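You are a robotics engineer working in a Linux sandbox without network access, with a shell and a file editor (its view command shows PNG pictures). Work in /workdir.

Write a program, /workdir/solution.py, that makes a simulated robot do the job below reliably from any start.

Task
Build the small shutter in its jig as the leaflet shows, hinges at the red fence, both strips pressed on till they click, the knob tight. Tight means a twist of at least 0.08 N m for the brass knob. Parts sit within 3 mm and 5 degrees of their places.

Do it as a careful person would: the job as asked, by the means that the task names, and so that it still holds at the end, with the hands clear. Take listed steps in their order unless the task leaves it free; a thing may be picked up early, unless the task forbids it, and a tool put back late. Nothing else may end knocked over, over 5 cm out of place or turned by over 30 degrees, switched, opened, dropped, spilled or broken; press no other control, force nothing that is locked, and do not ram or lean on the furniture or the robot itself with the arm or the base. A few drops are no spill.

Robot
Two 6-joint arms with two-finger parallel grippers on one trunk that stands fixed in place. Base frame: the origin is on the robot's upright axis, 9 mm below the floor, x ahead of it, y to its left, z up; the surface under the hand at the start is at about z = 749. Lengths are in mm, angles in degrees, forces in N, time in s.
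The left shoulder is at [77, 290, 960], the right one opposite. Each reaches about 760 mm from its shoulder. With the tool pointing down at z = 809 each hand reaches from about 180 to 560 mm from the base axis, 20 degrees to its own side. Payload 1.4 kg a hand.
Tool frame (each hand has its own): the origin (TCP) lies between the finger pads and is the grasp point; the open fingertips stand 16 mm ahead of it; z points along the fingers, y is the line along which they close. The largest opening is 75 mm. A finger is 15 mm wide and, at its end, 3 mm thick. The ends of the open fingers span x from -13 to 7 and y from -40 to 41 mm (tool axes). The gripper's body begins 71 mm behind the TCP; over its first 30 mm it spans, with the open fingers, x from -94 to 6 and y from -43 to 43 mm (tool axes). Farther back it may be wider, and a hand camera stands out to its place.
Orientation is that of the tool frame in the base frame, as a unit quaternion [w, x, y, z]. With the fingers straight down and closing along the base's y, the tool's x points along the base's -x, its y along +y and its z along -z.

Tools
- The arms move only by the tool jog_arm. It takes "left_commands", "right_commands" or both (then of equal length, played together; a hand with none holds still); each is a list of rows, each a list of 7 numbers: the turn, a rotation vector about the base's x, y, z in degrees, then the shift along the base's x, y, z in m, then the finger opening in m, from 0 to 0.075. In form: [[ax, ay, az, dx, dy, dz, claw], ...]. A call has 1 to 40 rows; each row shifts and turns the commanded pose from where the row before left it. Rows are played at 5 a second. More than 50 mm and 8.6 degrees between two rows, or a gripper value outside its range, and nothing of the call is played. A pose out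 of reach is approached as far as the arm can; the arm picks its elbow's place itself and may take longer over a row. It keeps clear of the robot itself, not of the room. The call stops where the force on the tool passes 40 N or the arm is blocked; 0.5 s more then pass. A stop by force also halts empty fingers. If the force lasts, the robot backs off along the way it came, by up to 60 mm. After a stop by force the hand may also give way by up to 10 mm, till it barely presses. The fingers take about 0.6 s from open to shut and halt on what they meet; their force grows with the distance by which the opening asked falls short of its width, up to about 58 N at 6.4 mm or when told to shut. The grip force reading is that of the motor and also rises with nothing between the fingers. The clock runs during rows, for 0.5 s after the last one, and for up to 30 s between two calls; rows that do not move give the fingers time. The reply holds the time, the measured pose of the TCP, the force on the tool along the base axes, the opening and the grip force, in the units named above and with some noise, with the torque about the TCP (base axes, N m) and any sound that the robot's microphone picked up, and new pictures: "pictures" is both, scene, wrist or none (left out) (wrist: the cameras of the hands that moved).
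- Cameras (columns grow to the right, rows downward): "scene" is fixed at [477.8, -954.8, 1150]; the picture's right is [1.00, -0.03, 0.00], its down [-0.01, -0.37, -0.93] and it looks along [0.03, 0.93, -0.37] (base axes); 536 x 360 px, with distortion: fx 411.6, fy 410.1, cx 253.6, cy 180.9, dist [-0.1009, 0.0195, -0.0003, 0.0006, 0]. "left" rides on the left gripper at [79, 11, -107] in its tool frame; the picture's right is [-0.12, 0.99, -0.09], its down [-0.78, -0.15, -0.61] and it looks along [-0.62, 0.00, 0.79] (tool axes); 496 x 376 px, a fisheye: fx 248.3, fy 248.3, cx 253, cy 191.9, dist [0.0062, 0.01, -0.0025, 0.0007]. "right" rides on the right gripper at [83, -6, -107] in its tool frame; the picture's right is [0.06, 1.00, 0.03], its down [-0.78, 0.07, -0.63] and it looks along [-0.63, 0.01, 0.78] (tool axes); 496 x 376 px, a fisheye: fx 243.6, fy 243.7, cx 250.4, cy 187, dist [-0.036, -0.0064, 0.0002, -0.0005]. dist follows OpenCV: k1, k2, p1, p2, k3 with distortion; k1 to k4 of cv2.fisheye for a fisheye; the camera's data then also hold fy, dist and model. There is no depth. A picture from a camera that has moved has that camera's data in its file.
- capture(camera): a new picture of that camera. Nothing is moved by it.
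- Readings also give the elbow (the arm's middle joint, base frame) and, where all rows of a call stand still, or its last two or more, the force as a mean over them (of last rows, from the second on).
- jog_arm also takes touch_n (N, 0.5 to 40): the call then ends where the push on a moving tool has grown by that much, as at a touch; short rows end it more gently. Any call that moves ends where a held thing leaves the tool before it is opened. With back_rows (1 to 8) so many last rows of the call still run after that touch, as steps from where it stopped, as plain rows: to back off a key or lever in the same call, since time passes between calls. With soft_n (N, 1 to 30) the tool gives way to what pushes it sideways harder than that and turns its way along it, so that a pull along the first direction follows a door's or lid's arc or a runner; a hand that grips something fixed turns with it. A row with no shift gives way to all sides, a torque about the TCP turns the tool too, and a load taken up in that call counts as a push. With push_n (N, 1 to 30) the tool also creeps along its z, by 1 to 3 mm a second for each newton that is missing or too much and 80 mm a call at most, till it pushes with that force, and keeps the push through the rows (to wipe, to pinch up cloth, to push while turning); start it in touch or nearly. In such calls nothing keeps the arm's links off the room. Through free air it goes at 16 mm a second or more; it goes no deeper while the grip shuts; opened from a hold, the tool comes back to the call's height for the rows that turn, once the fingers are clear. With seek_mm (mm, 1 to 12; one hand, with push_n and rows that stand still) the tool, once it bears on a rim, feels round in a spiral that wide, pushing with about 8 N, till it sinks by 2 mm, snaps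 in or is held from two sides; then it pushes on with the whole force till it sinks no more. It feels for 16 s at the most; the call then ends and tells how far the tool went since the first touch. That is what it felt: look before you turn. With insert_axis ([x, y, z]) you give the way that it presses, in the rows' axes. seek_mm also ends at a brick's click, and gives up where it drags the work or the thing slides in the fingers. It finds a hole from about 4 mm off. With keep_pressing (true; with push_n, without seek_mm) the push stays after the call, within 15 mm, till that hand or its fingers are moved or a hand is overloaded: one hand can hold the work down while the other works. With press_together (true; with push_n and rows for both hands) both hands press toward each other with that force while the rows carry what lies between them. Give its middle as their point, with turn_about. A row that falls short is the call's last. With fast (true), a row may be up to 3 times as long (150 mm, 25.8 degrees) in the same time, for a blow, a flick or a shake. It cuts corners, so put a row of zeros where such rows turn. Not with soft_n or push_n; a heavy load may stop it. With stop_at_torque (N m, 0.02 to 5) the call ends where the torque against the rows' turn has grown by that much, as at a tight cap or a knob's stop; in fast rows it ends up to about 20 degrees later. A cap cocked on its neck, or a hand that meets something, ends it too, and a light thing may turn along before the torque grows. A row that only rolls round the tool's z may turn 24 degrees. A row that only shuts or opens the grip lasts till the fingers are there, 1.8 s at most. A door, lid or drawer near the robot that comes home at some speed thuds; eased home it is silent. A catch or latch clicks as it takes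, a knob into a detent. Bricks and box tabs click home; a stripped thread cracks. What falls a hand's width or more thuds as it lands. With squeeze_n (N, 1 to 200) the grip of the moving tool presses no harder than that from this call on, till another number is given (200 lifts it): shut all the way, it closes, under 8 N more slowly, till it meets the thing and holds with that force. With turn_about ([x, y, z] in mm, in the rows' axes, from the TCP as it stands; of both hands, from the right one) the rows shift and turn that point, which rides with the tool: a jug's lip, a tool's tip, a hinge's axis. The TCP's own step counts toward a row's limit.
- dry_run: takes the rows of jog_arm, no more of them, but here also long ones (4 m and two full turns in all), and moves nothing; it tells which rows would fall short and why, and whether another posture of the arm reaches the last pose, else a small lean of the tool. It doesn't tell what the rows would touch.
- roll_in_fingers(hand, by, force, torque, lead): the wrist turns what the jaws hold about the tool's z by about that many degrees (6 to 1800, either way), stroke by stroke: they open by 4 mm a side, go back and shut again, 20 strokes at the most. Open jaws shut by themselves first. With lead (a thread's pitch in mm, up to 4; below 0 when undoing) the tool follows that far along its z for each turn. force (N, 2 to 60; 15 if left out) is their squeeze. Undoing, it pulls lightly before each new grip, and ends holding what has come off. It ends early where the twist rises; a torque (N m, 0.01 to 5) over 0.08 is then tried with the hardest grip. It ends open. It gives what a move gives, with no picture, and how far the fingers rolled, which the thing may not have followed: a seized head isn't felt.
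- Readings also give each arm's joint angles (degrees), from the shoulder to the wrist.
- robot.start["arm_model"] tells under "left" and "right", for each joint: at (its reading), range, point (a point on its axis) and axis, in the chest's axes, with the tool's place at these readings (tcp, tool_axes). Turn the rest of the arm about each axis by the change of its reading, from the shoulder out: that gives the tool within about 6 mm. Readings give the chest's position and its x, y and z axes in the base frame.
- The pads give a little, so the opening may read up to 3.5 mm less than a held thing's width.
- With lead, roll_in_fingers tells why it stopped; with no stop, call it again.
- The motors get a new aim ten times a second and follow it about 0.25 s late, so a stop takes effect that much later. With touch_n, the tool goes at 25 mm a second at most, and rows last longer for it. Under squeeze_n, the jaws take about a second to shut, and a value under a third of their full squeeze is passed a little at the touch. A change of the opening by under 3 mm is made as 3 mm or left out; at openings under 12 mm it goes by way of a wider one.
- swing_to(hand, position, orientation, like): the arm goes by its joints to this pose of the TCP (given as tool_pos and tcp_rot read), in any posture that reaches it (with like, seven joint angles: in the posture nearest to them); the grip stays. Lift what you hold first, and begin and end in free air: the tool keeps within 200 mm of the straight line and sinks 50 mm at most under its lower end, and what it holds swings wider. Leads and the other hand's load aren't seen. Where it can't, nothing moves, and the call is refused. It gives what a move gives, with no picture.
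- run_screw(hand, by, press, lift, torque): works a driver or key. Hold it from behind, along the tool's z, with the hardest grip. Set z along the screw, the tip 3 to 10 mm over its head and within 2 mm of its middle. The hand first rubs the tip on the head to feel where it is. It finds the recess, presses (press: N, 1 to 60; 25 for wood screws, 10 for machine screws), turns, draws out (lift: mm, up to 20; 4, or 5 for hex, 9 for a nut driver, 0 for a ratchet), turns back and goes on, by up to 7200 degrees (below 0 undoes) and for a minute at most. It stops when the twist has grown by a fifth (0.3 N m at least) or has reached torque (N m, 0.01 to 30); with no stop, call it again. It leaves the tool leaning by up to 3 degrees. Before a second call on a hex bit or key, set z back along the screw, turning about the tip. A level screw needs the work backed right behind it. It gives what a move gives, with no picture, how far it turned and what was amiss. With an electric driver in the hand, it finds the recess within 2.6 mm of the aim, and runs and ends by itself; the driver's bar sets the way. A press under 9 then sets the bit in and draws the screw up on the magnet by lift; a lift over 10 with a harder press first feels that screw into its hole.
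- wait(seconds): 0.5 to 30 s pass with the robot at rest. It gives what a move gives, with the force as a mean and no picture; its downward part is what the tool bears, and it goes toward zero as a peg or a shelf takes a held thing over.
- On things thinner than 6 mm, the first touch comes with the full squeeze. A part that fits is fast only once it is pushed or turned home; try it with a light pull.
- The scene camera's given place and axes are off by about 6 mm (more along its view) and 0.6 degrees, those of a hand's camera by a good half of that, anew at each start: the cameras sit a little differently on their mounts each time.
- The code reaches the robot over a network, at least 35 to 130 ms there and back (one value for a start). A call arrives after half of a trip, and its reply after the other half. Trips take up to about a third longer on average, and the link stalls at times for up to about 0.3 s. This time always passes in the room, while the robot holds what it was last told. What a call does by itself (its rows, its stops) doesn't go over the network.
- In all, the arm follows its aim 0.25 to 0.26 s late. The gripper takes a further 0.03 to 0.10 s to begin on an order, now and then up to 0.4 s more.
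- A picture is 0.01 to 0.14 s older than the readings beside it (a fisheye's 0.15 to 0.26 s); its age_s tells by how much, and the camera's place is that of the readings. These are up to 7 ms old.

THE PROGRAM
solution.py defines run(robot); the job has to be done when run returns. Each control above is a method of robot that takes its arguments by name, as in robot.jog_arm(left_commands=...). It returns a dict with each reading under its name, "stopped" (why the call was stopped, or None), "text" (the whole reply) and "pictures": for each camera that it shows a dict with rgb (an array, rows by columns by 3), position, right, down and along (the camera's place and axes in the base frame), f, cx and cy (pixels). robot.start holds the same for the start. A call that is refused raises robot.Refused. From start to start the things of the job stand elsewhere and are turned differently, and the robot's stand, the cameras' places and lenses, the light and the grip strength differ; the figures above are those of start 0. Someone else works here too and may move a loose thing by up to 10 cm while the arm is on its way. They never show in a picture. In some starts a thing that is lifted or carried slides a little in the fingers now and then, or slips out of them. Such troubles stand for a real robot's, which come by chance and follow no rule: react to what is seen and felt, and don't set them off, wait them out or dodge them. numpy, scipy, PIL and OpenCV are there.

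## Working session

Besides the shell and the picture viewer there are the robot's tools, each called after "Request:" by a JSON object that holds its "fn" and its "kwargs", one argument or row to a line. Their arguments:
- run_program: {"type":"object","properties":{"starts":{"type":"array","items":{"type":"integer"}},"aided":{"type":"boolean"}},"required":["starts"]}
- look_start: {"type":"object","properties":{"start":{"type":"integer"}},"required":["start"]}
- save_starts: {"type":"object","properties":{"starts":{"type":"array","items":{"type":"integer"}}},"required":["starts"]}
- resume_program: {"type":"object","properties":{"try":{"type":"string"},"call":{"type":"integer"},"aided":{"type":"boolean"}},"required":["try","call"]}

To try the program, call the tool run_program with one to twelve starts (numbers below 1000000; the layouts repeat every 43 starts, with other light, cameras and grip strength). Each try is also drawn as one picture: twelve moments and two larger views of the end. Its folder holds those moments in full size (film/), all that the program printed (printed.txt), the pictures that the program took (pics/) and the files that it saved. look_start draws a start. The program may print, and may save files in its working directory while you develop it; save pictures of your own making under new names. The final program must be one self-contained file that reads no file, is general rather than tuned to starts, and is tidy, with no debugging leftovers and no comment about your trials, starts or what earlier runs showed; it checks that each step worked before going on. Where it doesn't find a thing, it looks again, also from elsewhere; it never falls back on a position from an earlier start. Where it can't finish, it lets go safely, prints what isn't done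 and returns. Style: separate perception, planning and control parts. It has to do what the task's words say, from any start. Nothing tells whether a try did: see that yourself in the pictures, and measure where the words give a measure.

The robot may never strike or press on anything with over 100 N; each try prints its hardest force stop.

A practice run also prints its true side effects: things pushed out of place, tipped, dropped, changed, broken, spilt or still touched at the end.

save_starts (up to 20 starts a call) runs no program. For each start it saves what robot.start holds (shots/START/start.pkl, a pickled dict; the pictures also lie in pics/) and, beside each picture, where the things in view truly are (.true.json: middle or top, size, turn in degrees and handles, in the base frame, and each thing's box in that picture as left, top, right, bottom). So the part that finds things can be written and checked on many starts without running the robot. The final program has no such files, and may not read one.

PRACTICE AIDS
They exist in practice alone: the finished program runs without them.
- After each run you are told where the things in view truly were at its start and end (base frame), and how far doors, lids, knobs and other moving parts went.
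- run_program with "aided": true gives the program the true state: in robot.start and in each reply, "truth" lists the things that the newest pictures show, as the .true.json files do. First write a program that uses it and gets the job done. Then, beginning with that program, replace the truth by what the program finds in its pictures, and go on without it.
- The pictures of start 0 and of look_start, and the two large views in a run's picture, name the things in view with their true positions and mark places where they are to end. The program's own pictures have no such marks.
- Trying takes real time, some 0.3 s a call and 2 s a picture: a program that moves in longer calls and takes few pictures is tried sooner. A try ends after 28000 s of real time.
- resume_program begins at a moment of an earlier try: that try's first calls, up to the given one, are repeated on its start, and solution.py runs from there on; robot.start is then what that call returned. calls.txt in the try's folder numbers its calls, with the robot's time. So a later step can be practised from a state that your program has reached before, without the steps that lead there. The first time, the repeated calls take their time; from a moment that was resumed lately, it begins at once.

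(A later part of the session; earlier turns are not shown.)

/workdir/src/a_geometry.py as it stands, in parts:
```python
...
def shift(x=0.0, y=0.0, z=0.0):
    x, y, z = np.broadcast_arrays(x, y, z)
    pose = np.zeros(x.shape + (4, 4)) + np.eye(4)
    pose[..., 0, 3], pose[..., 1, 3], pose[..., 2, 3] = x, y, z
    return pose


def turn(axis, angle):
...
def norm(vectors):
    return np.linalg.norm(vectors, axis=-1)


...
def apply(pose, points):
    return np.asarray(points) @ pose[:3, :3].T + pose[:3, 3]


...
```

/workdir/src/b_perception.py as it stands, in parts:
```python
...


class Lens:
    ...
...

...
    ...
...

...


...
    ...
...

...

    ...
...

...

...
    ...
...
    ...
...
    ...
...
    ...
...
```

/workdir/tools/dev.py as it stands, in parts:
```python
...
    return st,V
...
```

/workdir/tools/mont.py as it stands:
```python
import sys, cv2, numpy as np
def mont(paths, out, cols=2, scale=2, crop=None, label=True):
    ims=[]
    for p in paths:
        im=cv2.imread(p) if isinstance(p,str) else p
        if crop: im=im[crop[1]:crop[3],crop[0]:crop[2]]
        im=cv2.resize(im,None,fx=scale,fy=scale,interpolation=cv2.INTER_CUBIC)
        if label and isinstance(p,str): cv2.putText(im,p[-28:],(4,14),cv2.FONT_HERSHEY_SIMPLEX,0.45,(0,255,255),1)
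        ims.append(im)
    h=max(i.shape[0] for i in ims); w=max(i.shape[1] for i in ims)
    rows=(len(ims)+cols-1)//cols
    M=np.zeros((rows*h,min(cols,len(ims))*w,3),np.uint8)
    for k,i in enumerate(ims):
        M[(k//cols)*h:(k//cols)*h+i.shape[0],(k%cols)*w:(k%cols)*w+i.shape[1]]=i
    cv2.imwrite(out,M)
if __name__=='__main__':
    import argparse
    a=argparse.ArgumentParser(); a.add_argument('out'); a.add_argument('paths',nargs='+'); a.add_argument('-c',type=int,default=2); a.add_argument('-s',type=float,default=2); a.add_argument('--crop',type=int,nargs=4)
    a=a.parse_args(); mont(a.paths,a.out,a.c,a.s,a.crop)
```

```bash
    section = [(y, 14 + z) for y, z in arc] + [(-y, 14 - z) for y, z in arc]
    shape.hull([(x, y, z) for x in (-73.6, 73.6) for y, z in section], GREEN, creased=False)
    for z in (2.5, 25.5):
        shape.rounded((-73.6, 0, z), (73.6, 0, z), 2.5)
    for x, (one, two) in itertools.product((-73.6, 73.6), zip(section, np.roll(section, 1, 0))):
        shape.samples.append(shape.line((x, *one), (x, *two)))
    return shape.finish()


def knob_shape():
    shape = Shape((13.5, 13.5, 13))
    ring = turn('z', np.arange(12) * 30.0)[:, :3, 0]
    shape.hull(np.vstack([ring * r + [0, 0, z] for r, z in ((9, 17), (13.5, 21), (7, 26))]), BRASS, creased=False)
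    shape.rod((0, 0, 0), (0, 0, 17), 9.0, BRASS)
    for spoke in turn('z', np.arange(24) * 15.0):
        shape.rounded(*apply(spoke, [[9, -0.5, 21], [9, 0.5, 21]]), 4.5)
    return shape.finish()


def jig_shape():
    shape = Shape((167.2, 109, 0))
    shape.box((-167.2, 167.2), (-109, 109), (0, JIG_FLOOR), WOOD)
    fence = [(0, JIG_FLOOR), (0, JIG_RIM - 3), (2.9, JIG_RIM), (11.6, JIG_RIM), (11.6, JIG_FLOOR)]
    for side in (-1, 1):
        shape.hull([(x, side * (97.4 + d), z) for x in (-167.2, 167.2) for d, z in fence], RED if side > 0 else WOOD)
        shape.hull([(side * (155.6 + d), y, z) for y in (-97.4, 97.4) for d, z in fence], WOOD)
        shape.hull([(side * x, end * (65.5 - d), z) for x in (125.8, 151.3) for end in (-1, 1) for d, z in fence[:3]],
                   WOOD)
    return shape.finish()


def stand_shape(half, floor, bars, top):
    """A plate with two bars across the parts that it carries."""
    shape = Shape((*half, 0))
    shape.box((-half[0], half[0]), (-half[1], half[1]), (0, floor), WOOD)
    for side in (-1, 1):
        shape.box(np.multiply(bars, side), (-half[1], half[1]), (floor, top), WOOD)
    return shape.finish()


def leaflet_shape():
    """A leaning card; the origin is the middle of its foot."""
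    shape = Shape((230, 0, 0))
    shape.hull([(x, y, z) for x in (-230, 230) for y, z in ((0, 0), (127, 272), (131, 272), (4, 0))], PAPER)
    return shape.finish()


FINGER_OUTLINE = np.array([(6.4, 23.1, -50.5), (6.1, 14.85, -29.8), (5.9, 7.6, -11.9), (5.8, 2.75, 15.7),
                           (4.6, 0.6, 16.4), (-5.55, 0.4, 16.1), (-18.2, 0.37, 1.85), (-45, 2.1, -28.15)])
FINGERTIP = 16.0


def finger_shape(side):
    """One finger in tool axes, with its pad at y = 0."""
    shape = Shape()
    levels = [(FINGERTIP, -5.7, 3), (-12, -31, 7.6), (-29, -50, 15), (-40, -95, 20), (-52, -95, 24), (-71, -95, 26)]
    for pair in zip(levels, levels[1:]):
        shape.hull([(x, y * side, z) for z, back, thick in pair for x in (back, 6) for y in (0, thick)], DARK)
    return shape.finish()


def palm_shape():
    """The gripper's body and its camera, in the tool frame."""
    shape = Shape()
    shape.box((-95, 9), (-45, 45), (-90, -56), DARK)
    shape.box((-76, -12), (-32, 32), (-200, -90), DARK)
    shape.box((-12, 70), (-10, 10), (-116, -100), DARK)
    shape.box((66, 100), (-24, 24), (-124, -92), DARK)
    return shape.finish()


def link_shape(xs, ys, zs):
    shape = Shape()
    shape.box(xs, ys, zs, DARK)
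    return shape.finish()


SHAPES = {
    'hinged stile': stile_shape(True),
    'studded stile': stile_shape(False),
    'cross rail': bar_shape((96.9, 15.75, 7.55), [(-STILE_Y, 4.1), (STILE_Y, 4.1)]),
    'two-hole strip': bar_shape((155, 15.5, 3.5), [(-DOWEL_X, 4.1), (DOWEL_X, 4.1)]),
    'three-hole strip': bar_shape((155, 15.5, 3.5), [(-DOWEL_X, 4.1), (DOWEL_X, 4.1), (0, 3.2)]),
    'slat': slat_shape(),
    'knob': knob_shape(),
    'jig': jig_shape(),
    'rack': stand_shape((48.5, 118), RACK_FLOOR, (30, 40), 16.5),
    'rest': stand_shape((111, 57), 4, (92, 102), REST_TOP),
    'leaflet': leaflet_shape(),
}
FINGERS = {side: finger_shape(side) for side in (-1, 1)}
PALM = palm_shape()
WRIST_MOTORS = link_shape((-92, 35), (-36, 36), (-105, 35))
FOREARM_TUBE = link_shape((-32, 32), (-35, 35), (-FOREARM - 30, 30))
CHEST = link_shape((-100, 135), (-410, 410), (870, 925))


def hand_bodies(tool, gap):
    return [(FINGERS[side], tool @ shift(y=side * gap / 2)) for side in (-1, 1)] + [(PALM, tool)]


def arm_bodies(frames, gap):
    """The shapes and poses of a hand and of the links behind it."""
    return hand_bodies(frames[6], gap) + [(WRIST_MOTORS, frames[4]), (FOREARM_TUBE, frames[3])]
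E
cat > src/b_perception.py <<'E'


# ======================================================================================================================
# Perception: pictures, one filter for the places of things and the errors of the arms, and finding things
# ======================================================================================================================


def read_joints(hand, reply):
    """The joint angles of a reply in this file's convention, sharpened by the tool position read with them."""
    joints = np.array(reply[hand + '_joint angles'], float)[[0, 1, 3, 4, 5, 6]] - [0, 0, 0, 0, 90, 0]
    if hand == 'left':
        joints[[0, 4, 5]] *= -1
    frames = joint_frames(hand, joints)
    at = frames[6][:3, 3]
    rates = (adjoint(shift(*-at)) @ joint_twists(frames))[:3]
    return joints + rates.T @ np.linalg.solve(rates @ rates.T + 8 * np.eye(3), reply[hand + '_tool_pos'] - at)


def resample(image, pixels, order=cv2.INTER_LINEAR):
    """The image at a two-dimensional array of pixel positions."""
    return cv2.remap(image, pixels.astype(np.float32), None, order)


class Lens:
    def __init__(self, picture):
        self.focal = np.array([picture['f'], picture.get('fy', picture['f'])])
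        self.centre = np.array([picture['cx'], picture['cy']])
        self.bend = np.r_[picture['dist'][::-1], 1]
        self.size = picture['rgb'].shape[:2]

    def project(self, points):
        radius = np.hypot(points[..., 0], points[..., 1]) + 1e-9
        angle = np.minimum(np.arctan2(radius, points[..., 2]), 1.6)
        return points[..., :2] * (angle * np.polyval(self.bend, angle ** 2) / radius)[..., None] * self.focal + self.centre

    def clear_field(self, bodies):
        """The pixels inside the lens's circle that none of the bodies (posed in the camera frame) covers."""
        covered = np.ones(self.size, np.uint8)
        cv2.circle(covered, np.int32(self.centre), self.size[1] // 2 - 5, 0, -1)
        for shape, pose in bodies:
            for corners in shape.corners:
                ends = apply(pose, corners)
                points = np.linspace(ends[:, None], ends[None], 7).reshape(-1, 3)
                points = points[unit(points)[:, 2] > 0.25]
                if len(points) > 2 and norm(ends).min() > 35:
                    cv2.fillConvexPoly(covered, cv2.convexHull(np.int32(self.project(points).round())), 1)
        covered[[0, -1]] = 1
        return 1 - cv2.dilate(covered, np.ones((7, 7), np.uint8))


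class View:
    """A picture of a hand camera, with the posture of both arms when it was taken."""

    def __init__(self, hand, picture, joints, gaps):
        self.hand, self.joints, self.gaps, self.picture = hand, joints, gaps, picture
        red, green, blue = cv2.split(cv2.GaussianBlur(picture['rgb'].astype(np.float32), (0, 0), 0.7) + 12)
        light = 0.3 * red + 0.59 * green + 0.11 * blue
        self.tones = cv2.merge([np.log(light), np.log(green * blue) / 2 - np.log(red), light, (green + blue) / 2 - red])
        self.clear = None

    def slopes(self, blur):
        """Steps of lightness and coolness, indexed by tone, row, column and direction."""
        soft = cv2.GaussianBlur(self.tones[..., :2], (0, 0), blur)
        steps = np.stack([cv2.Sobel(soft, -1, 1, 0), cv2.Sobel(soft, -1, 0, 1)], -1) * (2.5 * blur / 8)
        return np.ascontiguousarray(steps.transpose(2, 0, 1, 3))

    def steps_across(self, edges, pixels, reach=6.0):
        """For each edge sample, where the picture steps along its normal in the expected sense, and how strongly."""
        offsets = np.arange(-reach - 1, reach + 1.01, 0.5)
        line = pixels[:, None] + offsets[:, None] * edges.normal[:, None]
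        along = edges.normal[:, None, ::-1] * [1.1, -1.1]
        profile = sum(resample(self.tones, line + k * along, cv2.INTER_CUBIC) for k in (-1, 0, 1)) / 3
        change = profile[:, 2:] - profile[:, :-2]
        size = np.hypot(change[..., 2], change[..., 3])
        before, here, after = size[:, :-2], size[:, 1:-1], size[:, 2:]
        expected = change[np.arange(len(pixels)), 1:-1, edges.tone] * edges.sense[:, None]
        strength = np.minimum(here / (profile[:, 2:-2, 2].clip(0) + 30), 0.15)
        strength *= (here > before) & (here >= after) & (expected > 0.025) & (strength > 0.02)
        fraction = (after - before) / np.maximum(2 * here - before - after, 1e-6)
        return offsets[2:-2] + 0.25 * fraction.clip(-1, 1), strength


class Node:
    """A frame whose pose in its parent is estimated by the scene's filter."""

    def __init__(self, scene, parent, local, spread):
        self.scene, self.parent, self.local = scene, parent, local
        self.block = scene.enrol(self, spread)

    @property
    def pose(self):
        return self.parent.pose @ self.local if self.parent else self.local

    def own_twists(self):
        return adjoint(self.pose)

    def twists(self):
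        """How this frame moves in the base frame with each number of the filter's state."""
        matrix = self.parent.twists() if self.parent else np.zeros((6, len(self.scene.doubt)))
        matrix[:, self.block] = self.own_twists()
        return matrix

    def nudge(self, change):
        self.local = self.local @ from_twist(change)


class Thing(Node):
    def __init__(self, scene, kind):
        super().__init__(scene, scene.table, np.eye(4), np.zeros(6))
        self.kind, self.shape, self.found = kind, SHAPES[kind], False

    @property
    def half(self):
        return self.shape.half * self.scene.scale

    def body(self, pose=None):
        return self.shape, (self.pose if pose is None else pose) @ np.diag([self.scene.scale] * 3 + [1])


class Tool(Node):
    """Where a hand truly is: each joint has a fixed offset, sags under weight and has some play."""
    PLAY = 0.12

    def __init__(self, scene, hand):
        self.hand, self.joints, self.gap, self.cache = hand, np.zeros(6), OPEN, (None, None, None)
        shoulder = Node(scene, None, shift(*SHOULDER[hand]), [1.5, 1.5, 1.5, 0.5, 0.5, 0.1])
        super().__init__(scene, shoulder, np.r_[np.zeros(6), 0, 0.03, 0.03, 0.5, 0.4, 0, np.zeros(6)],
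                         [0.6, 0.6, 0.8, 1.5, 1.5, 1.5, 0, 0.06, 0.08, 0.3, 0.3, 0.3] + [self.PLAY] * 6)

    def errors(self, joints):
        return self.local[:6] + self.local[6:12] * weight_torques(joint_frames(self.hand, joints)) + self.local[12:]

    def frames_at(self, joints):
        mount = self.parent.pose @ shift(*-SHOULDER[self.hand])
        return [mount @ frame for frame in joint_frames(self.hand, joints + self.errors(joints))]

    def joints_for(self, pose):
        """The readings at which the tool truly has this pose."""
        true = backward(self.hand, shift(*SHOULDER[self.hand]) @ inv(self.parent.pose) @ pose)
        return true - self.errors(true - self.errors(true))

    @property
    def frames(self):
        if self.cache[0] is not self.joints or self.cache[1] is not self.local:
            self.cache = self.joints, self.local, self.frames_at(self.joints)
        return self.cache[2]

    @property
    def pose(self):
        return self.frames[6]

    def bodies(self):
        return arm_bodies(self.frames, self.gap)

    def own_twists(self):
        twists = joint_twists(self.frames)
        return np.c_[twists, twists * weight_torques(self.frames), twists]

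    def nudge(self, change):
        self.local = self.local + change

    def follow(self, joints, gap):
        """Takes new readings; what was known about the play fades as the joints move."""
        keep = np.exp(-np.abs(joints - self.joints) / 15 - norm(joints - self.joints) / 100)
        play = np.arange(self.block.stop - 6, self.block.stop)
        self.joints, self.gap, self.local = joints, gap, self.local * np.r_[np.ones(12), keep]
        doubt = self.scene.doubt
        doubt[play] *= keep[:, None]
        doubt[:, play] *= keep
        doubt[play, play] += (1 - keep ** 2) * self.PLAY ** 2


class Match:
    """How many samples of a thing's long and of its short edges were in view, and how many of them were seen."""

    def __init__(self, counts=(0, 0, 0, 0)):
        self.counts = np.array(counts, float)
        self.long, self.long_seen, self.short, self.short_seen = counts
        self.total, self.seen = self.long + self.short, self.long_seen + self.short_seen
        self.share = self.seen / max(self.total, 1)
        self.score = self.seen - 0.45 * self.total

    def __add__(self, other):
        return Match(self.counts + other.counts)


class Scene:
    """All that is believed about the bench and the arms, with one covariance; its first number is the kit's size."""

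    def __init__(self, start):
        self.scale, self.doubt, self.nodes = 1.0, np.array([[0.025 ** 2]]), []
        self.random = np.random.default_rng(0)
        self.table = Node(self, None, shift(z=740.0), [0, 0, 9, 0, 0, 0])
        self.tools, self.cameras, self.lenses = {}, {}, {}
        for hand in HANDS:
            picture = start['pictures'][hand]
            tool = self.tools[hand] = Tool(self, hand)
            tool.joints = read_joints(hand, start)
            given = shift(*picture['position'])
            given[:3, :3] = Rotation.from_matrix(np.c_[picture['right'], picture['down'], picture['along']]).as_matrix()
            self.cameras[hand] = Node(self, tool, inv(forward(hand, tool.joints)) @ given, [2.5, 2.5, 3.5, .2, .2, .2])
            self.lenses[hand] = Lens(picture)
        self.things = [Thing(self, kind) for kind in list(SHAPES) + ['cross rail'] + ['slat'] * 7]
        self.jig = self.all('jig')[0]

    def all(self, *kinds):
        return [thing for thing in self.things if thing.kind.endswith(kinds)]

    def known(self):
        return [thing for thing in self.things if thing.found]

    # ---- the filter

    def enrol(self, node, spread):
        block = slice(len(self.doubt), len(self.doubt) + len(spread))
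        self.doubt = np.pad(self.doubt, (0, len(spread)))
        self.doubt[block, block] = np.diag(np.square(spread))
        self.nodes.append(node)
        return block

    def nudge(self, change):
        self.scale += change[0]
        for node in self.nodes:
            if change[node.block].any():
                node.nudge(change[node.block])

    def save(self):
        return self.scale, self.doubt.copy(), [dict(vars(node)) for node in self.nodes]

    def restore(self, saved):
        self.scale, self.doubt = saved[0], saved[1].copy()
        for node, fields in zip(self.nodes, saved[2]):
            vars(node).update(fields)

    def put(self, thing, parent, local, spread):
        """Believes a thing to be at this pose in its parent; the spread is given along the thing's own axes."""
        thing.parent, thing.local, thing.found = parent, local, True
        grows = local[:3, 3] * ([0, 0, 1] if parent is self.table else isinstance(parent, Thing))
        relation = np.zeros((6, len(self.doubt)))
        relation[:3, 0] = grows @ local[:3, :3] / self.scale
        self.relate(thing, relation)
        self.loosen(thing, spread)

    def relate(self, thing, relation):
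        self.doubt[thing.block] = relation @ self.doubt
        self.doubt[:, thing.block] = self.doubt @ relation.T

    def loosen(self, thing, spread, frame=None):
        """Allows that a thing has moved by about this much, along its own axes or those of the given frame."""
        motion = np.diag(spread) if frame is None else adjoint(inv(thing.pose) @ frame) * spread
        self.doubt[thing.block, thing.block] += motion @ motion.T

    def attach(self, thing, parent):
        """Lets a thing ride with another parent from where it is."""
        self.relate(thing, adjoint(inv(thing.pose)) @ (thing.twists() - parent.twists()))
        thing.parent, thing.local = parent, inv(parent.pose) @ thing.pose

    def spread(self, thing, other):
        """The standard deviation of a thing's pose against another frame, along the thing's axes."""
        relation = adjoint(inv(thing.pose)) @ (thing.twists() - other.twists())
        return np.sqrt(np.abs(np.diag(relation @ self.doubt @ relation.T)))

    def constrain(self, thing, parent, local, spread):
        """Takes in that a thing must be about at this pose in the given frame."""
        relation = adjoint(inv(thing.pose)) @ (thing.twists() - parent.twists())
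        gain = self.doubt @ relation.T @ inv(relation @ self.doubt @ relation.T + np.diag(np.square(spread)))
        self.nudge(gain @ to_twist(inv(thing.pose) @ parent.pose @ local))
        self.doubt -= gain @ relation @ self.doubt

    # ---- what a picture should show

    def enter(self, view):
        """Sets the arms as they were for this view and gives the pose of its camera."""
        for hand in HANDS:
            self.tools[hand].follow(view.joints[hand], view.gaps[hand])
        camera = self.cameras[view.hand].pose
        if view.clear is None:
            bodies = self.tools[view.hand].bodies()[:3] + self.tools[OTHER[view.hand]].bodies() + [(CHEST, shift())]
            view.clear = self.lenses[view.hand].clear_field([(shape, inv(camera) @ pose) for shape, pose in bodies])
        return camera

    def cast(self, origin, rays):
        """What each ray meets first: how far along, which material and the normal there."""
        depth = (self.table.pose[2, 3] - origin[2]) / np.minimum(rays[:, 2], -1e-6)
        material, normal = np.full(len(rays), WOOD), np.tile([0.0, 0, 1], (len(rays), 1))
        for thing in self.known():
            shape, pose = thing.body()
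            back = inv(pose)
            index, along, piece, facing = shape.cast(apply(back, origin), rays @ back[:3, :3].T)
            nearer = along < depth[index]
            index = index[nearer]
            depth[index], material[index] = along[nearer], shape.material[piece[nearer]]
            normal[index] = unit(facing[nearer] @ pose[:3, :3].T)
        return depth, material, normal

    def edges_at(self, hand, points, tangents):
        """Pixels and pixel normals of edge points in the camera frame, and how the pixels move with a twist there."""
        lens = self.lenses[hand]
        pixels = lens.project(points)
        slide = np.stack([lens.project(points + step) - pixels for step in 0.01 * np.eye(3)], -1) * 100
        direction = np.einsum('nij,nj->ni', slide, tangents)
        spin = np.radians(np.cross(points[:, None], slide))
        return pixels, unit(direction)[:, ::-1] * [-1, 1], np.concatenate([slide, spin], -1)

    def outline(self, view, things):
        """The samples of the things' edges that should show in a view, and the step in tone to expect at each."""
        camera = self.enter(view)
        eye, rows = camera[:3, 3], []
        for number, thing in enumerate(things):
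            pose, samples = inv(camera) @ thing.pose, thing.shape.samples
            rows.append(np.c_[apply(pose, samples[:, :3] * self.scale), samples[:, 3:6] @ pose[:3, :3].T,
                              samples[:, 6:], samples[:, :3] @ pose[:3, :3].T, np.full(len(samples), number)])
        rows = np.vstack(rows)
        across = np.cross(rows[:, 3:6], unit(rows[:, :3]))
        rows[:, :3] += self.scale * rows[:, 6:7] * unit(across)
        in_view = resample(view.clear, self.lenses[view.hand].project(rows[:, None, :3]), cv2.INTER_NEAREST)[:, 0]
        rows = rows[(in_view > 0) & (norm(across) > 0.3) & (norm(rows[:, :3]) < 620)]
        rays = rows[:, :3] @ camera[:3, :3].T
        rows = rows[(1 - self.cast(eye, rays)[0]) * norm(rays) < 0.8 + rows[:, 6]]

        points, count = rows[:, :3], len(rows)
        pixels, normal, motion = self.edges_at(view.hand, points, rows[:, 3:6])
        aside = unit(np.cross(rows[:, 3:6], points))
        aside *= 2.2 / np.einsum('ni,nij,nj->n', normal, motion[..., :3], aside)[:, None]
        rays = np.vstack([points - aside, points + aside]) @ camera[:3, :3].T
        depth, material, facing = self.cast(eye, rays)
        away = (depth[:, None] * rays).reshape(2, count, 3) - points @ camera[:3, :3].T
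        material, facing = material.reshape(2, count), facing.reshape(2, count, 3)
        adjoins = (np.abs((away * facing).sum(-1)) < 0.2 + rows[:, 6] + (rows[:, 8] < 2.5)) & (norm(away) < 25)
        is_hole = rows[:, 7] >= 0
        material[1, is_hole & (material[1] == GREEN)] = DARK
        light = LIGHTNESS[material] + 0.7 * facing[..., 2].clip(0) - 0.25 * ~adjoins
        lighter, cooler = light[1] - light[0], COOLNESS[material[1]] - COOLNESS[material[0]]
        tone = (np.abs(cooler) > 0.3).astype(int)
        step = np.where(tone, cooler, lighter)
        in_front = ~adjoins & (depth.reshape(2, count) < 1) & (facing[..., 2] < 0.99)
        use = adjoins.any(0) & (np.abs(step) > 0.17) & ~in_front.any(0)
        use &= ~((rows[:, 6] > 0) & adjoins.all(0) & (tone == 0))

        owner = rows[:, 12].astype(int)
        moves = np.zeros((count, 2, 6 * len(things) + 2))
        for number in range(len(things)):
            moves[owner == number, :, 6 * number:6 * number + 6] = motion[owner == number]
        moves[..., -2] = np.einsum('nij,nj->ni', motion[..., :3], rows[:, 9:12])
        moves[..., -1] = normal * -np.sign(lighter)[:, None]
        return SimpleNamespace(pixels=pixels[use], normal=normal[use], moves=moves[use], tone=tone[use],
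                               sense=np.sign(step[use]), owner=owner[use], short=rows[use, 8] < 40,
                               trust=np.where((adjoins & (facing[..., 2] > 0.9) & (material != WOOD)).any(0), 1, 0.4)[use])

    # ---- fitting it to the picture

    def align_roughly(self, view, edges, prior):
        """Searches the uncertain directions at random, on blurred pictures, for the best overlay of the edges."""
        values, vectors = np.linalg.eigh(prior)
        root = vectors * np.sqrt(values.clip(0))
        some = self.random.permutation(len(edges.pixels))[:350]
        moves = edges.moves[some] @ root
        normal = edges.normal[some]
        if np.percentile(norm(np.einsum('ni,nik->nk', normal, moves)), 97) < 1.5:
            return np.zeros(len(prior))
        modes = np.linalg.svd(moves.reshape(-1, len(prior)), full_matrices=False)[2][:6]
        moves, pull = moves @ modes.T, normal * edges.sense[some, None]
        mean, scatter, limit = np.zeros(len(modes)), 1.5 * np.eye(len(modes)), np.array(view.clear.shape[::-1]) - 1
        for blur, count in ((3.5, 900), (2.5, 400), (1.7, 300), (1.2, 200), (1.0, 200)):
            tries = np.vstack([mean, 0 * mean, self.random.multivariate_normal(mean, scatter, count)])
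            u, v = np.clip(edges.pixels[some, :, None] + moves @ tries.T + 0.5, 0, limit[:, None]).astype(int).swapaxes(0, 1)
            steps = np.einsum('nti,ni->nt', view.slopes(blur)[edges.tone[some, None], v, u], pull)
            fit = np.where(view.clear[v, u], np.tanh(steps.clip(0) / 0.25), 0.3) * (1 + edges.tone[some, None])
            best = tries[np.argsort(0.004 * norm(tries) ** 2 - fit.mean(0))[:count // 25]]
            mean, scatter = best[:3].mean(0), 1.2 * np.cov(best.T) + 0.1 * scatter
        return root @ modes.T @ best[0]

    @staticmethod
    def align_finely(view, edges, prior, drawn_at, guess):
        """Robust least squares on the edges. Gives their information, its vector and which samples were seen."""
        rates = np.einsum('ni,nik->nk', edges.normal, edges.moves)
        offsets, strength = view.steps_across(edges, edges.pixels + edges.moves @ (guess - drawn_at))
        offsets += (rates @ guess)[:, None]
        every = np.arange(len(rates))
        for width in (2.5, 2.0, 1.5, 1.2, 1.0, 0.8, 0.8):
            miss = offsets - (rates @ guess)[:, None]
            choice = (strength * np.exp(-0.5 * (miss / (width + 0.5)) ** 2)).argmax(1)
            miss = np.where(strength[every, choice] > 0, miss[every, choice], 99)
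            weight = edges.trust * (strength[every, choice] / 0.1).clip(0, 1) / (1 + (miss / width) ** 2) ** 2
            seen = np.exp(-(miss / 1.2) ** 4)
            if width < 1:
                weight *= (np.bincount(edges.owner, seen) > 0.35 * np.bincount(edges.owner) + 2)[edges.owner]
            weighted = rates.T * weight / (0.7 * width) ** 2
            information, vector = weighted @ rates, weighted @ offsets[every, choice]
            guess = prior @ np.linalg.solve(np.eye(len(prior)) + information @ prior, vector)
        return information, vector, seen

    def absorb(self, view, draw, relation, noise):
        """One filter update from the edges that draw() predicts; relation ties their motion to the state."""
        prior = relation @ self.doubt @ relation.T + noise
        change = np.zeros(len(self.doubt))
        for attempt in range(3):
            edges = draw()
            if len(edges.pixels) < 6:
                self.nudge(-change)
                return edges, np.zeros(len(edges.pixels))
            drawn_at = relation @ change
            guess = drawn_at if attempt else self.align_roughly(view, edges, prior)
            information, vector, seen = self.align_finely(view, edges, prior, drawn_at, guess)
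            gain = self.doubt @ relation.T @ inv(np.eye(len(prior)) + information @ prior)
            self.nudge(gain @ vector - change)
            change = gain @ vector
            if np.abs(edges.moves @ (relation @ change - drawn_at)).max() < 2.5:
                break
        self.doubt -= gain @ information @ relation @ self.doubt
        self.doubt = (self.doubt + self.doubt.T) / 2
        return edges, seen

    def track(self, view, things):
        """Corrects the belief by the outlines of these things in a view, and tells how well each matched."""
        camera = self.enter(view)
        size = 6 * len(things) + 2
        relation, noise = np.zeros((size, len(self.doubt))), np.zeros((size, size))
        relation[-2, 0], noise[-1, -1] = 1, 0.25 ** 2
        camera_twists = self.cameras[view.hand].twists()
        for number, thing in enumerate(things):
            block = slice(6 * number, 6 * number + 6)
            relation[block] = adjoint(inv(camera)) @ (thing.twists() - camera_twists)
            seen_as = inv(camera) @ thing.pose
            blur = (0.1 + norm(seen_as[:3, 3]) / 1500) * MODEL_ROUGHNESS.get(thing.kind, 1)
            motion = adjoint(seen_as) * blur * np.r_[1, 1, 1, 40 / thing.half[[1, 0, 0]].clip(12)]
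            noise[block, block] = motion @ motion.T
        edges, seen = self.absorb(view, lambda: self.outline(view, things), relation, noise)
        matches = {}
        for number, thing in enumerate(things):
            long, short = (edges.owner == number) & ~edges.short, (edges.owner == number) & edges.short
            matches[thing] = Match((long.sum(), seen[long].sum(), short.sum(), seen[short].sum()))
        return matches

    def calibrate_mount(self, view):
        """Finds where the camera sits on the hand from the outline of the open fingers."""
        self.enter(view)
        camera, half_gap = self.cameras[view.hand], view.gaps[view.hand] / 2
        rows = np.vstack([Shape().line(a, b) for a, b in zip(FINGER_OUTLINE, FINGER_OUTLINE[1:])])
        points, tangents = rows[:, :3] + [0, half_gap, 0], rows[:, 3:6]
        points, tangents = np.r_[points, points * [1, -1, 1]], np.r_[tangents, tangents * [-1, 1, -1]]
        ones = np.ones(len(points), int)

        def draw():
            back = inv(camera.local)
            pixels, normal, moves = self.edges_at(view.hand, apply(back, points), tangents @ back[:3, :3].T)
            return SimpleNamespace(pixels=pixels, normal=normal, moves=moves, tone=0 * ones, sense=ones,
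                                   owner=0 * ones, trust=2 * ones)

        view.clear = np.ones_like(view.clear)
        self.absorb(view, draw, -np.eye(len(self.doubt))[camera.block], np.diag([0.02, 0.02, 0.1, 0, 0, 0]))
        view.clear = None


MODEL_ROUGHNESS = {'jig': 2, 'knob': 3, 'rack': 6, 'rest': 6, 'leaflet': 20}
E
cat > tools/dev.py <<'E'
import sys,glob,pickle,time,os
sys.path.insert(0,'/workdir/tools')
for _f in sorted(glob.glob('/workdir/src/[a-x]_*.py')): exec(compile(open(_f).read(),_f,'exec'))
from mont import mont
np.set_printoptions(precision=2,suppress=True,linewidth=170)
def survey_views(path):
    log=pickle.load(open(path,'rb')); st=log[0][1]; V=[]
    def mk(h,r,p): return View(h,p,{k:read_joints(k,r) for k in HANDS},{k:r[k+'_finger_gap'] for k in HANDS})
    V=[mk(h,st,st['pictures'][h]) for h in HANDS]
    for e in log[1:]:
        if e[0]=='go': r=e[4]
        if e[0]=='shot': V.append(mk(e[1],r,e[4]['pictures'][e[1]]))
    return st,V
def overlay(sc,v,things=None,k=2,text=''):
    sv=sc.save(); e=sc.outline(v,things or sc.known()); sc.restore(sv)
    im=cv2.resize(v.picture['rgb'][...,::-1],None,fx=k,fy=k,interpolation=cv2.INTER_CUBIC)
    cv2.drawContours(im,cv2.findContours(cv2.resize(v.clear,None,fx=k,fy=k),cv2.RETR_LIST,cv2.CHAIN_APPROX_SIMPLE)[0],-1,(255,0,255),1)
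    if len(e.pixels):
        o,s=v.steps_across(e,e.pixels); ok=((np.abs(o)<1.1)&(s>0)).any(1)
        for p,g in zip(e.pixels,ok): cv2.circle(im,tuple(np.round(((p+.5)*k-.5)*4).astype(int)),5,(255,0,0) if g else (0,0,255),-1,cv2.LINE_AA,2)
    cv2.putText(im,text,(4,16),0,.55,(0,255,255),2)
    return im
def yaw(T): return np.degrees(np.arctan2(T[1,0],T[0,0]))
def rectify(sc,v,T,xr,yr,k=4,grid=10):
    a,b=np.meshgrid(np.arange(xr[0],xr[1],1/k),np.arange(yr[1],yr[0],-1/k)); cam=sc.enter(v)
    im=resample(np.ascontiguousarray(v.picture['rgb'][...,::-1]),sc.lenses[v.hand].project(apply(inv(cam)@T,np.dstack([a,b,0*a])*sc.scale)),cv2.INTER_CUBIC)
    for x in range(-1000,1000,grid):
        for y in range(-1000,1000,grid):
            i,j=int(round((yr[1]-y)*k)),int(round((x-xr[0])*k))
            if 0<=i<im.shape[0] and 0<=j<im.shape[1]:
                big=x%(5*grid)==0 and y%(5*grid)==0; cv2.circle(im,(j,i),2 if big else 1,(0,0,255) if big else (255,0,0),-1)
                if big: cv2.putText(im,f'{x},{y}',(j+3,i-3),0,.4,(0,255,255))
    return im
E
cat > /tmp/a.py <<'E'
exec(open('/workdir/tools/dev.py').read())
print({k:(len(s.samples),s.planes.shape) for k,s in SHAPES.items()})
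ims=[]
for s,i in((4,6),(15,4),(22,4),(30,5),(18,9),(17,8)):
    st,V=survey_views(f'runs/010_start{s}/log.pkl'); v=V[i]
    ims+=[v.picture['rgb'][...,::-1],cv2.applyColorMap(np.uint8(np.clip((v.tones[...,1]+1)*200,0,255)),cv2.COLORMAP_TURBO)]
mont(ims,'view/a.png',4,1)
E
time python /tmp/a.py
```

```text
{'hinged stile': (530, (19, 10, 4)), 'studded stile': (540, (16, 10, 4)), 'cross rail': (200, (1, 6, 4)), 'two-hole strip': (256, (1, 6, 4)), 'three-hole strip': (276, (1, 6, 4)), 'slat': (132, (1, 14, 4)), 'knob': (58, (2, 26, 4)), 'jig': (800, (7, 8, 4)), 'rack': (352, (3, 6, 4)), 'rest': (284, (3, 6, 4)), 'leaflet': (432, (1, 6, 4))}
real	0m0.724s
user	0m0.753s
sys	0m0.143s
```

View /workdir/view/a.png

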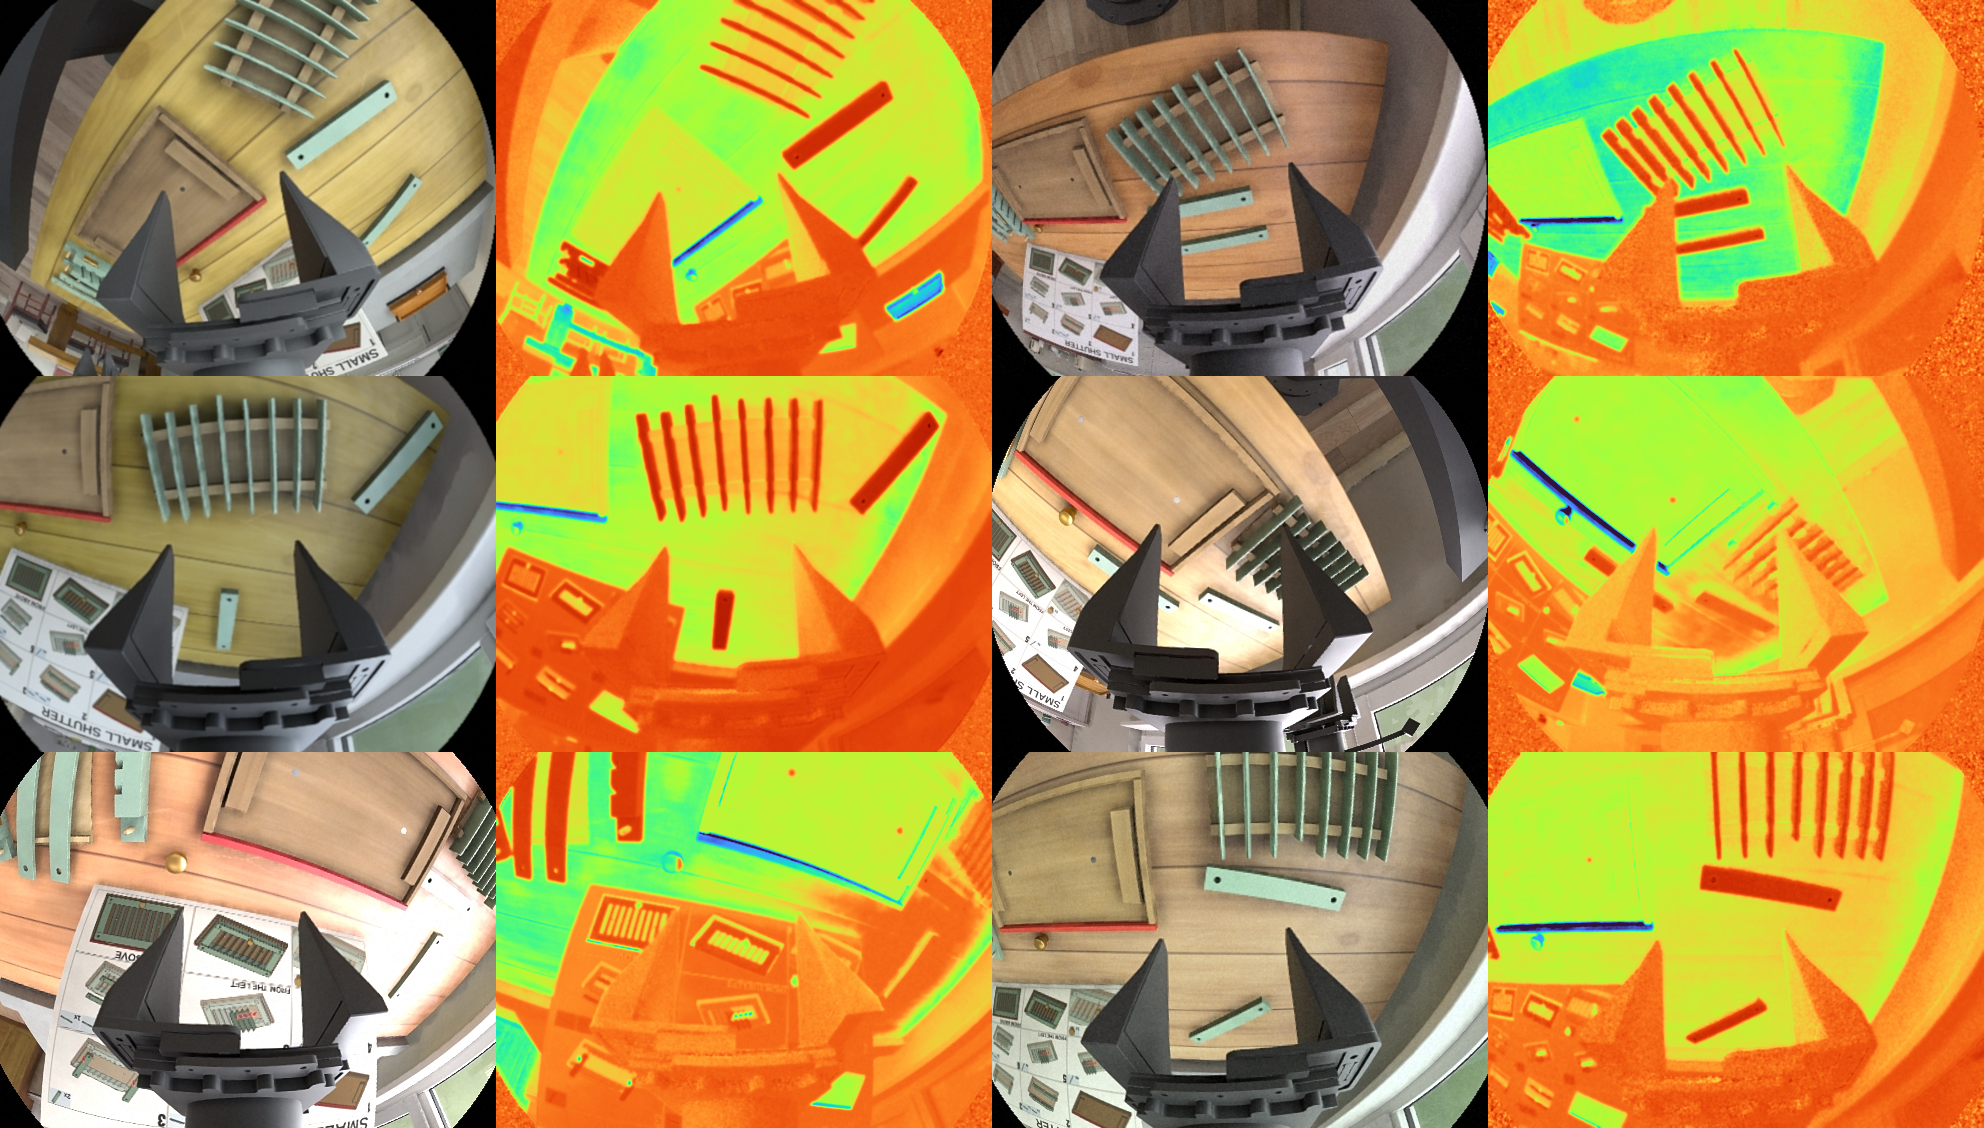

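```bash
cd /workdir && cat > src/c_finder.py <<'E'


class Plan:
    """The coolness of a level square around a point, merged from several views, as seen from above."""
    CELL = 2.5

    def __init__(self, scene, views, middle, reach, height):
        self.middle, self.reach = np.array(middle[:2]), reach
        x, y = np.meshgrid(*[np.arange(-reach, reach + 1, self.CELL) + m for m in self.middle])
        self.points = np.dstack([x, y, np.full_like(x, scene.table.pose[2, 3] + height)]).astype(np.float32)
        total, weights = np.zeros(x.shape), np.full(x.shape, 1e-9)
        for view in views:
            camera = scene.enter(view)
            local = apply(inv(camera).astype(np.float32), self.points)
            pixels = scene.lenses[view.hand].project(local)
            steep = (camera[2, 3] - self.points[..., 2]) / norm(local)
            weight = resample(view.clear, pixels, cv2.INTER_NEAREST) * (steep > 0.3) * steep ** 8
            total += weight * (resample(view.tones[..., 1], pixels) - scene.grey[view.hand])
            weights += weight
        self.seen = weights > 1e-6
        self.coolness = (total / weights).astype(np.float32)

    def spots(self, boxes, count, apart, sense=1, where=True):
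        """Level poses at which a pattern of boxes (x, y, length, width, weight) fits best, with their scores."""
        size = len(self.coolness)
        values = np.where(self.seen, self.coolness, np.median(self.coolness[self.seen]) if self.seen.any() else 0)
        values = np.float32(sense * values)
        best, heading = np.full((size, size), -np.inf, np.float32), np.zeros((size, size))
        for angle in np.arange(0, 180, 2.5):
            matrix = cv2.getRotationMatrix2D([self.reach / self.CELL] * 2, angle, 1)
            turned = cv2.warpAffine(values, matrix, (size, size), borderMode=cv2.BORDER_REPLICATE)

            def mean(x, y, length, width):
                box = cv2.blur(turned, [2 * int(side / self.CELL / 2) + 1 for side in (length, width)])
                return np.roll(box, (-round(y / self.CELL), -round(x / self.CELL)), (0, 1))

            score = cv2.warpAffine(boxes(mean), matrix, (size, size), flags=cv2.WARP_INVERSE_MAP | cv2.INTER_LINEAR)
            heading[score > best] = angle
            best = np.maximum(best, score)
        best[~(self.seen & where)] = -np.inf
        found = []
        while len(found) < count and best.max() > 0.04:
            cell = np.unravel_index(best.argmax(), best.shape)
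            pose = shift(*self.points[cell][:2]) @ turn('z', heading[cell])
            found.append((best[cell], pose))
            best[(np.abs(apply(inv(pose), self.points)[..., :2]) < apart).all(-1)] = -np.inf
        return found


def bar_pattern(length, width):
    """A bar that is cooler than both its sides in each of its thirds, and cooler than what lies beyond its ends."""
    def score(mean):
        thirds = [mean(x, 0, length / 3, width - 4) for x in (-length / 3, 0, length / 3)]
        sides = [mean(0, y * (width / 2 + 9), length, 10) for y in (-1, 1)]
        ends = sum(mean(x * (length / 2 - 12), 0, 20, width - 4) - mean(x * (length / 2 + 12), 0, 20, width - 4)
                   for x in (-1, 1))
        return 0.7 * (np.minimum.reduce(thirds) - 0.7 * np.maximum(*sides) - 0.3 * np.minimum(*sides)) + 0.15 * ends
    return score


def comb_pattern(scale):
    """Eight slats side by side in their rack."""
    def score(mean):
        pitch, length = RACK_PITCH * scale, 140 * scale
        return (sum(mean(0, (k - 3.5) * pitch, length, 7) for k in range(8)) / 8
                - sum(mean(0, (k - 4) * pitch, length, 7) for k in range(9)) / 9)
    return score


ROUGHLY_LEVEL = np.array([6, 4, 0.1, 0.1, 0.05, 1.5])


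class Finder:
    """Finds things whose place isn't known: guesses from plans of the bench, each tested on the pictures."""

    def __init__(self, scene):
        self.scene = scene

    def best_views(self, views, thing, count):
        """The views that together show most of a thing."""
        points, worth = apply(thing.body()[1], thing.shape.samples[::4, :3]), []
        for view in views:
            camera = self.scene.enter(view)
            local = apply(inv(camera), points)
            clear = resample(view.clear, self.scene.lenses[view.hand].project(local[:, None]), cv2.INTER_NEAREST)[:, 0]
            worth.append(clear * (camera[2, 3] - points[:, 2]) ** 2 / norm(local) ** 3)
        worth, chosen = np.array(worth), []
        for _ in range(min(count, len(views))):
            chosen.append(worth.sum(1).argmax())
            worth *= np.where(worth[chosen[-1]] > 0, 0.5, 1)
            worth[chosen] = -1
        return [views[k] for k in chosen]

    def settle_on(self, views, guesses, least=0.6):
        """Tries guesses (thing, parent, local pose, spread) on the views and keeps the best if it is good enough."""
        scene, before, results = self.scene, self.scene.save(), []
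        for thing, parent, local, spread in guesses:
            scene.put(thing, parent, local, spread)
            if not results:
                views = self.best_views(views, thing, 3)
            match = sum((scene.track(view, [thing])[thing] for view in views), Match())
            trace('guess', thing.kind, thing.pose[:3, 3], match.counts, match.share, match.score)
            results.append((match, thing, scene.save()))
            scene.restore(before)
        match, thing, after = max(results, key=lambda result: result[0].score)
        if match.share < least or match.seen < 12:
            return None
        scene.restore(after)
        return thing

    def lying(self, thing, spot, height=0.0):
        return spot @ shift(z=thing.half[2] + height * self.scene.scale)

    def jig(self, views):
        """The jig is found by its red fence."""
        scene, fences = self.scene, []
        for view in views:
            plan = Plan(scene, [view], (500, 0), 450, JIG_RIM)
            fences += [(score, spot, view) for score, spot in plan.spots(bar_pattern(334, 12), 1, 0, sense=-1)]
        for _, spot, view in sorted(fences, key=lambda fence: -fence[0])[:3]:
            guesses = [(scene.jig, scene.table, spot @ turn('z', angle) @ shift(y=-104), [8, 4, 0, 0.02, 0.02, 1.5])
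                       for angle in (0, 180)]
            if self.settle_on([view], guesses, least=0.55):
                return

    def in_front_of_leaflet(self, plan):
        leaflet, on_jig = self.scene.all('leaflet')[0], apply(inv(self.scene.jig.pose), plan.points)
        near = (np.abs(on_jig[..., 0]) < 680) & (on_jig[..., 1] > -260) & (on_jig[..., 1] < 560)
        if not leaflet.found:
            return near
        local = apply(inv(leaflet.pose), plan.points)
        return near & ((local[..., 1] < 0) | (np.abs(local[..., 0]) > leaflet.half[0]))

    def leaflet(self, views):
        scene, leaflet = self.scene, self.scene.all('leaflet')[0]
        plan = Plan(scene, views, apply(scene.jig.pose, [0, 280, 0]), 450, 0)
        length = 2 * leaflet.half[0]

        def foot(mean):
            edge = np.abs(mean(0, 8, length, 10) - mean(0, -10, length, 10))
            beyond = sum(np.abs(mean(x, 8, 50, 10) - mean(x, -10, 50, 10)) for x in (-length / 2 - 30, length / 2 + 30))
            return edge - 0.2 * beyond

        on_jig = apply(inv(scene.jig.pose), plan.points)
        behind = (np.abs(on_jig[..., 0]) < 220) & (on_jig[..., 1] > 135) & (on_jig[..., 1] < 420)
        for _, spot in plan.spots(foot, 3, (150, 15), where=behind):
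            spot = spot @ turn('z', 180 * (spot[:3, 1] @ scene.jig.pose[:3, 1] < 0))
            if self.settle_on(views, [(leaflet, scene.table, spot, [10, 5, 0, 2, 0.1, 2])], least=0.3):
                return

    def parts(self, views, things):
        """Finds stiles, strips and rails that lie as they were laid out."""
        scene = self.scene
        plan = Plan(scene, views, apply(scene.jig.pose, [0, 80, 0]), 750, 20)
        for kinds, length in ((('stile', 'strip'), 310), (('rail',), 194)):
            free = self.in_front_of_leaflet(plan)
            for thing in scene.known():
                if thing is not scene.jig:
                    free &= (np.abs(apply(inv(thing.pose), plan.points)[..., :2]) > thing.half[:2] + 6).any(-1)
            for _, spot in plan.spots(bar_pattern(length * scene.scale, 33), 7, (length / 2, 24), where=free):
                missing = {thing.kind: thing for thing in things if thing.kind.endswith(kinds) and not thing.found}
                guesses = [(thing, scene.table, self.lying(thing, spot @ turn('z', angle), REST_TOP * ('strip' in kind)),
                            ROUGHLY_LEVEL) for kind, thing in missing.items() for angle in (0, 180)[:1 + ('stile' in kind)]]
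                if guesses:
                    self.settle_on(views, guesses)

    def rack(self, views):
        scene, rack = self.scene, self.scene.all('rack')[0]
        plan = Plan(scene, views, apply(scene.jig.pose, [0, 80, 0]), 750, 22)
        for _, spot in plan.spots(comb_pattern(scene.scale), 3, (60, 15), where=self.in_front_of_leaflet(plan)):
            before = scene.save()
            scene.put(rack, scene.table, spot, [6, 2, 0, 0.02, 0.02, 1.2])
            for k, slat in enumerate(scene.all('slat')):
                local = self.lying(slat, shift(y=(k - 3.5) * RACK_PITCH * scene.scale), RACK_FLOOR)
                scene.put(slat, rack, local, [0, 0.5, 0.3, 3, 0.1, 0.5])
            chosen = self.best_views(views, rack, 3)
            for view in chosen:
                scene.track(view, scene.all('slat'), short=False)
            good = [self.settle_on(chosen, [(slat, rack, slat.local, [10, 0.5, 0.3, 3, 0.1, 0.3])], least=0.4)
                    for slat in scene.all('slat')]
            if all(good):
                return
            scene.restore(before)
E
python - <<'E'
import re
p='/workdir/src/b_perception.py'; s=open(p).read()
s=s.replace("self.tools, self.cameras, self.lenses = {}, {}, {}","self.tools, self.cameras, self.lenses, self.grey = {}, {}, {}, dict.fromkeys(HANDS, 0.0)")
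s=s.replace("""        view.clear = None


MODEL""","""        view.clear = None
        on_fingers = [(6, side * (half_gap + 12), z) for side in (-1, 1) for z in (-35, -42, -49)]
        pixels = self.lenses[view.hand].project(apply(inv(camera.local), on_fingers))
        self.grey[view.hand] = np.median(resample(view.tones, pixels[None])[..., 1])


MODEL""")
s=s.replace("def outline(self, view, things):","def outline(self, view, things, short=True):").replace("(norm(rows[:, :3]) < 620)]","(norm(rows[:, :3]) < 620) & (short | (rows[:, 8] > 40))]")
s=s.replace("def track(self, view, things):","def track(self, view, things, short=True):").replace("self.outline(view, things), rel","self.outline(view, things, short), rel")
open(p,'w').write(s)
E
echo "
def trace(*a): pass" >> tools/dev.py
cat > /tmp/a.py <<'E'
exec(open('/workdir/tools/dev.py').read())
ims=[];out={}
for s in (2,4,15,17,18,22,29,30):
    st,V=survey_views(f'runs/010_start{s}/log.pkl'); sc=Scene(st); F=Finder(sc); t0=time.time()
    for v in V[:6]: sc.calibrate_mount(v)
    F.jig(V[:6]); t1=time.time()
    if not sc.jig.found: print(s,'no jig'); continue
    order=F.best_views(V,sc.jig,10)
    print(s,[f"{v.hand[0]}{m.share:.2f}/{m.total:.0f}" for v in order for m in [sc.track(v,[sc.jig])[sc.jig]]])
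    tr=[t for t in st['truth'] if t['name']=='studded stile'][0]
    print('   jig',sc.jig.pose[:3,3],round(yaw(sc.jig.pose),1),'scale',round(sc.scale,3),round(tr['size'][0]/310,3),'z',tr['foot_top_z'][0],round(t1-t0,1),round(time.time()-t1,1))
    ims.append(overlay(sc,order[2],k=1.3,text=str(s)))
mont(ims[:6],'view/a.png',3,1)
E
sed -i 's/cv2.resize(v.clear,None,fx=k,fy=k)/cv2.resize(v.clear,None,fx=k,fy=k)/' tools/dev.py; time python /tmp/a.py
```

```text
2 ['l0.89/457', 'l0.80/322', 'l0.85/365', 'l0.76/412', 'l0.93/289', 'l0.81/358', 'l0.76/378', 'l0.85/223', 'r0.80/274', 'r0.80/349']
   jig [493.72 187.47 729.5 ] -58.2 scale 1.028 1.026 z 731.0 1.4 0.4
4 ['r0.67/437', 'r0.62/479', 'r0.72/451', 'r0.69/264', 'r0.77/266', 'l0.80/360', 'r0.82/281', 'r0.74/304', 'l0.93/279', 'l0.85/322']
   jig [ 373.2  -162.7   743.22] -95.0 scale 0.965 0.968 z 741.0 1.4 0.4
15 ['r0.69/425', 'r0.86/438', 'r0.83/287', 'r0.84/392', 'l0.71/230', 'l0.73/377', 'r0.82/392', 'l0.76/348', 'l0.73/352', 'r0.89/332']
   jig [ 486.32 -125.62  743.83] -98.5 scale 0.989 0.994 z 737.0 1.3 0.5
17 ['r0.74/420', 'l0.78/459', 'r0.77/354', 'l0.83/474', 'r0.80/375', 'l0.78/345', 'r0.86/373', 'l0.86/454', 'l0.82/484', 'l0.92/154']
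   jig [392.16  -2.01 740.51] -104.0 scale 0.972 0.974 z 739.0 1.3 0.4
18 ['r0.73/425', 'r0.79/405', 'r0.74/460', 'l0.81/385', 'r0.87/298', 'r0.84/302', 'r0.84/266', 'l0.82/364', 'r0.82/263', 'l0.84/321']
   jig [ 365.39 -122.03  744.93] -102.5 scale 1.008 1.003 z 749.0 1.4 0.5
22 ['l0.84/469', 'l0.74/433', 'r0.83/360', 'l0.79/450', 'l0.91/199', 'r0.80/441', 'r0.80/416', 'l0.84/366', 'r0.86/372', 'l0.83/423']
   jig [467.33  48.55 739.44] -87.7 scale 0.963 0.971 z 734.0 1.5 0.5
29 ['r0.76/443', 'r0.68/438', 'r0.89/201', 'l0.87/321', 'r0.76/378', 'l0.81/418', 'l0.81/316', 'l0.75/313', 'r0.82/388', 'r0.80/349']
   jig [480.69 -51.96 747.95] -102.9 scale 1.004 1.0 z 749.0 1.4 0.5
30 ['r0.82/393', 'r0.84/434', 'r0.86/415', 'r0.75/474', 'r0.85/280', 'r0.88/318', 'l0.83/397', 'r0.83/385', 'l0.70/386', 'l0.89/332']
   jig [ 436.42 -144.91  744.15] -97.5 scale 1.024 1.019 z 748.0 1.4 0.5
real	0m15.511s
user	0m23.096s
sys	0m1.043s
```

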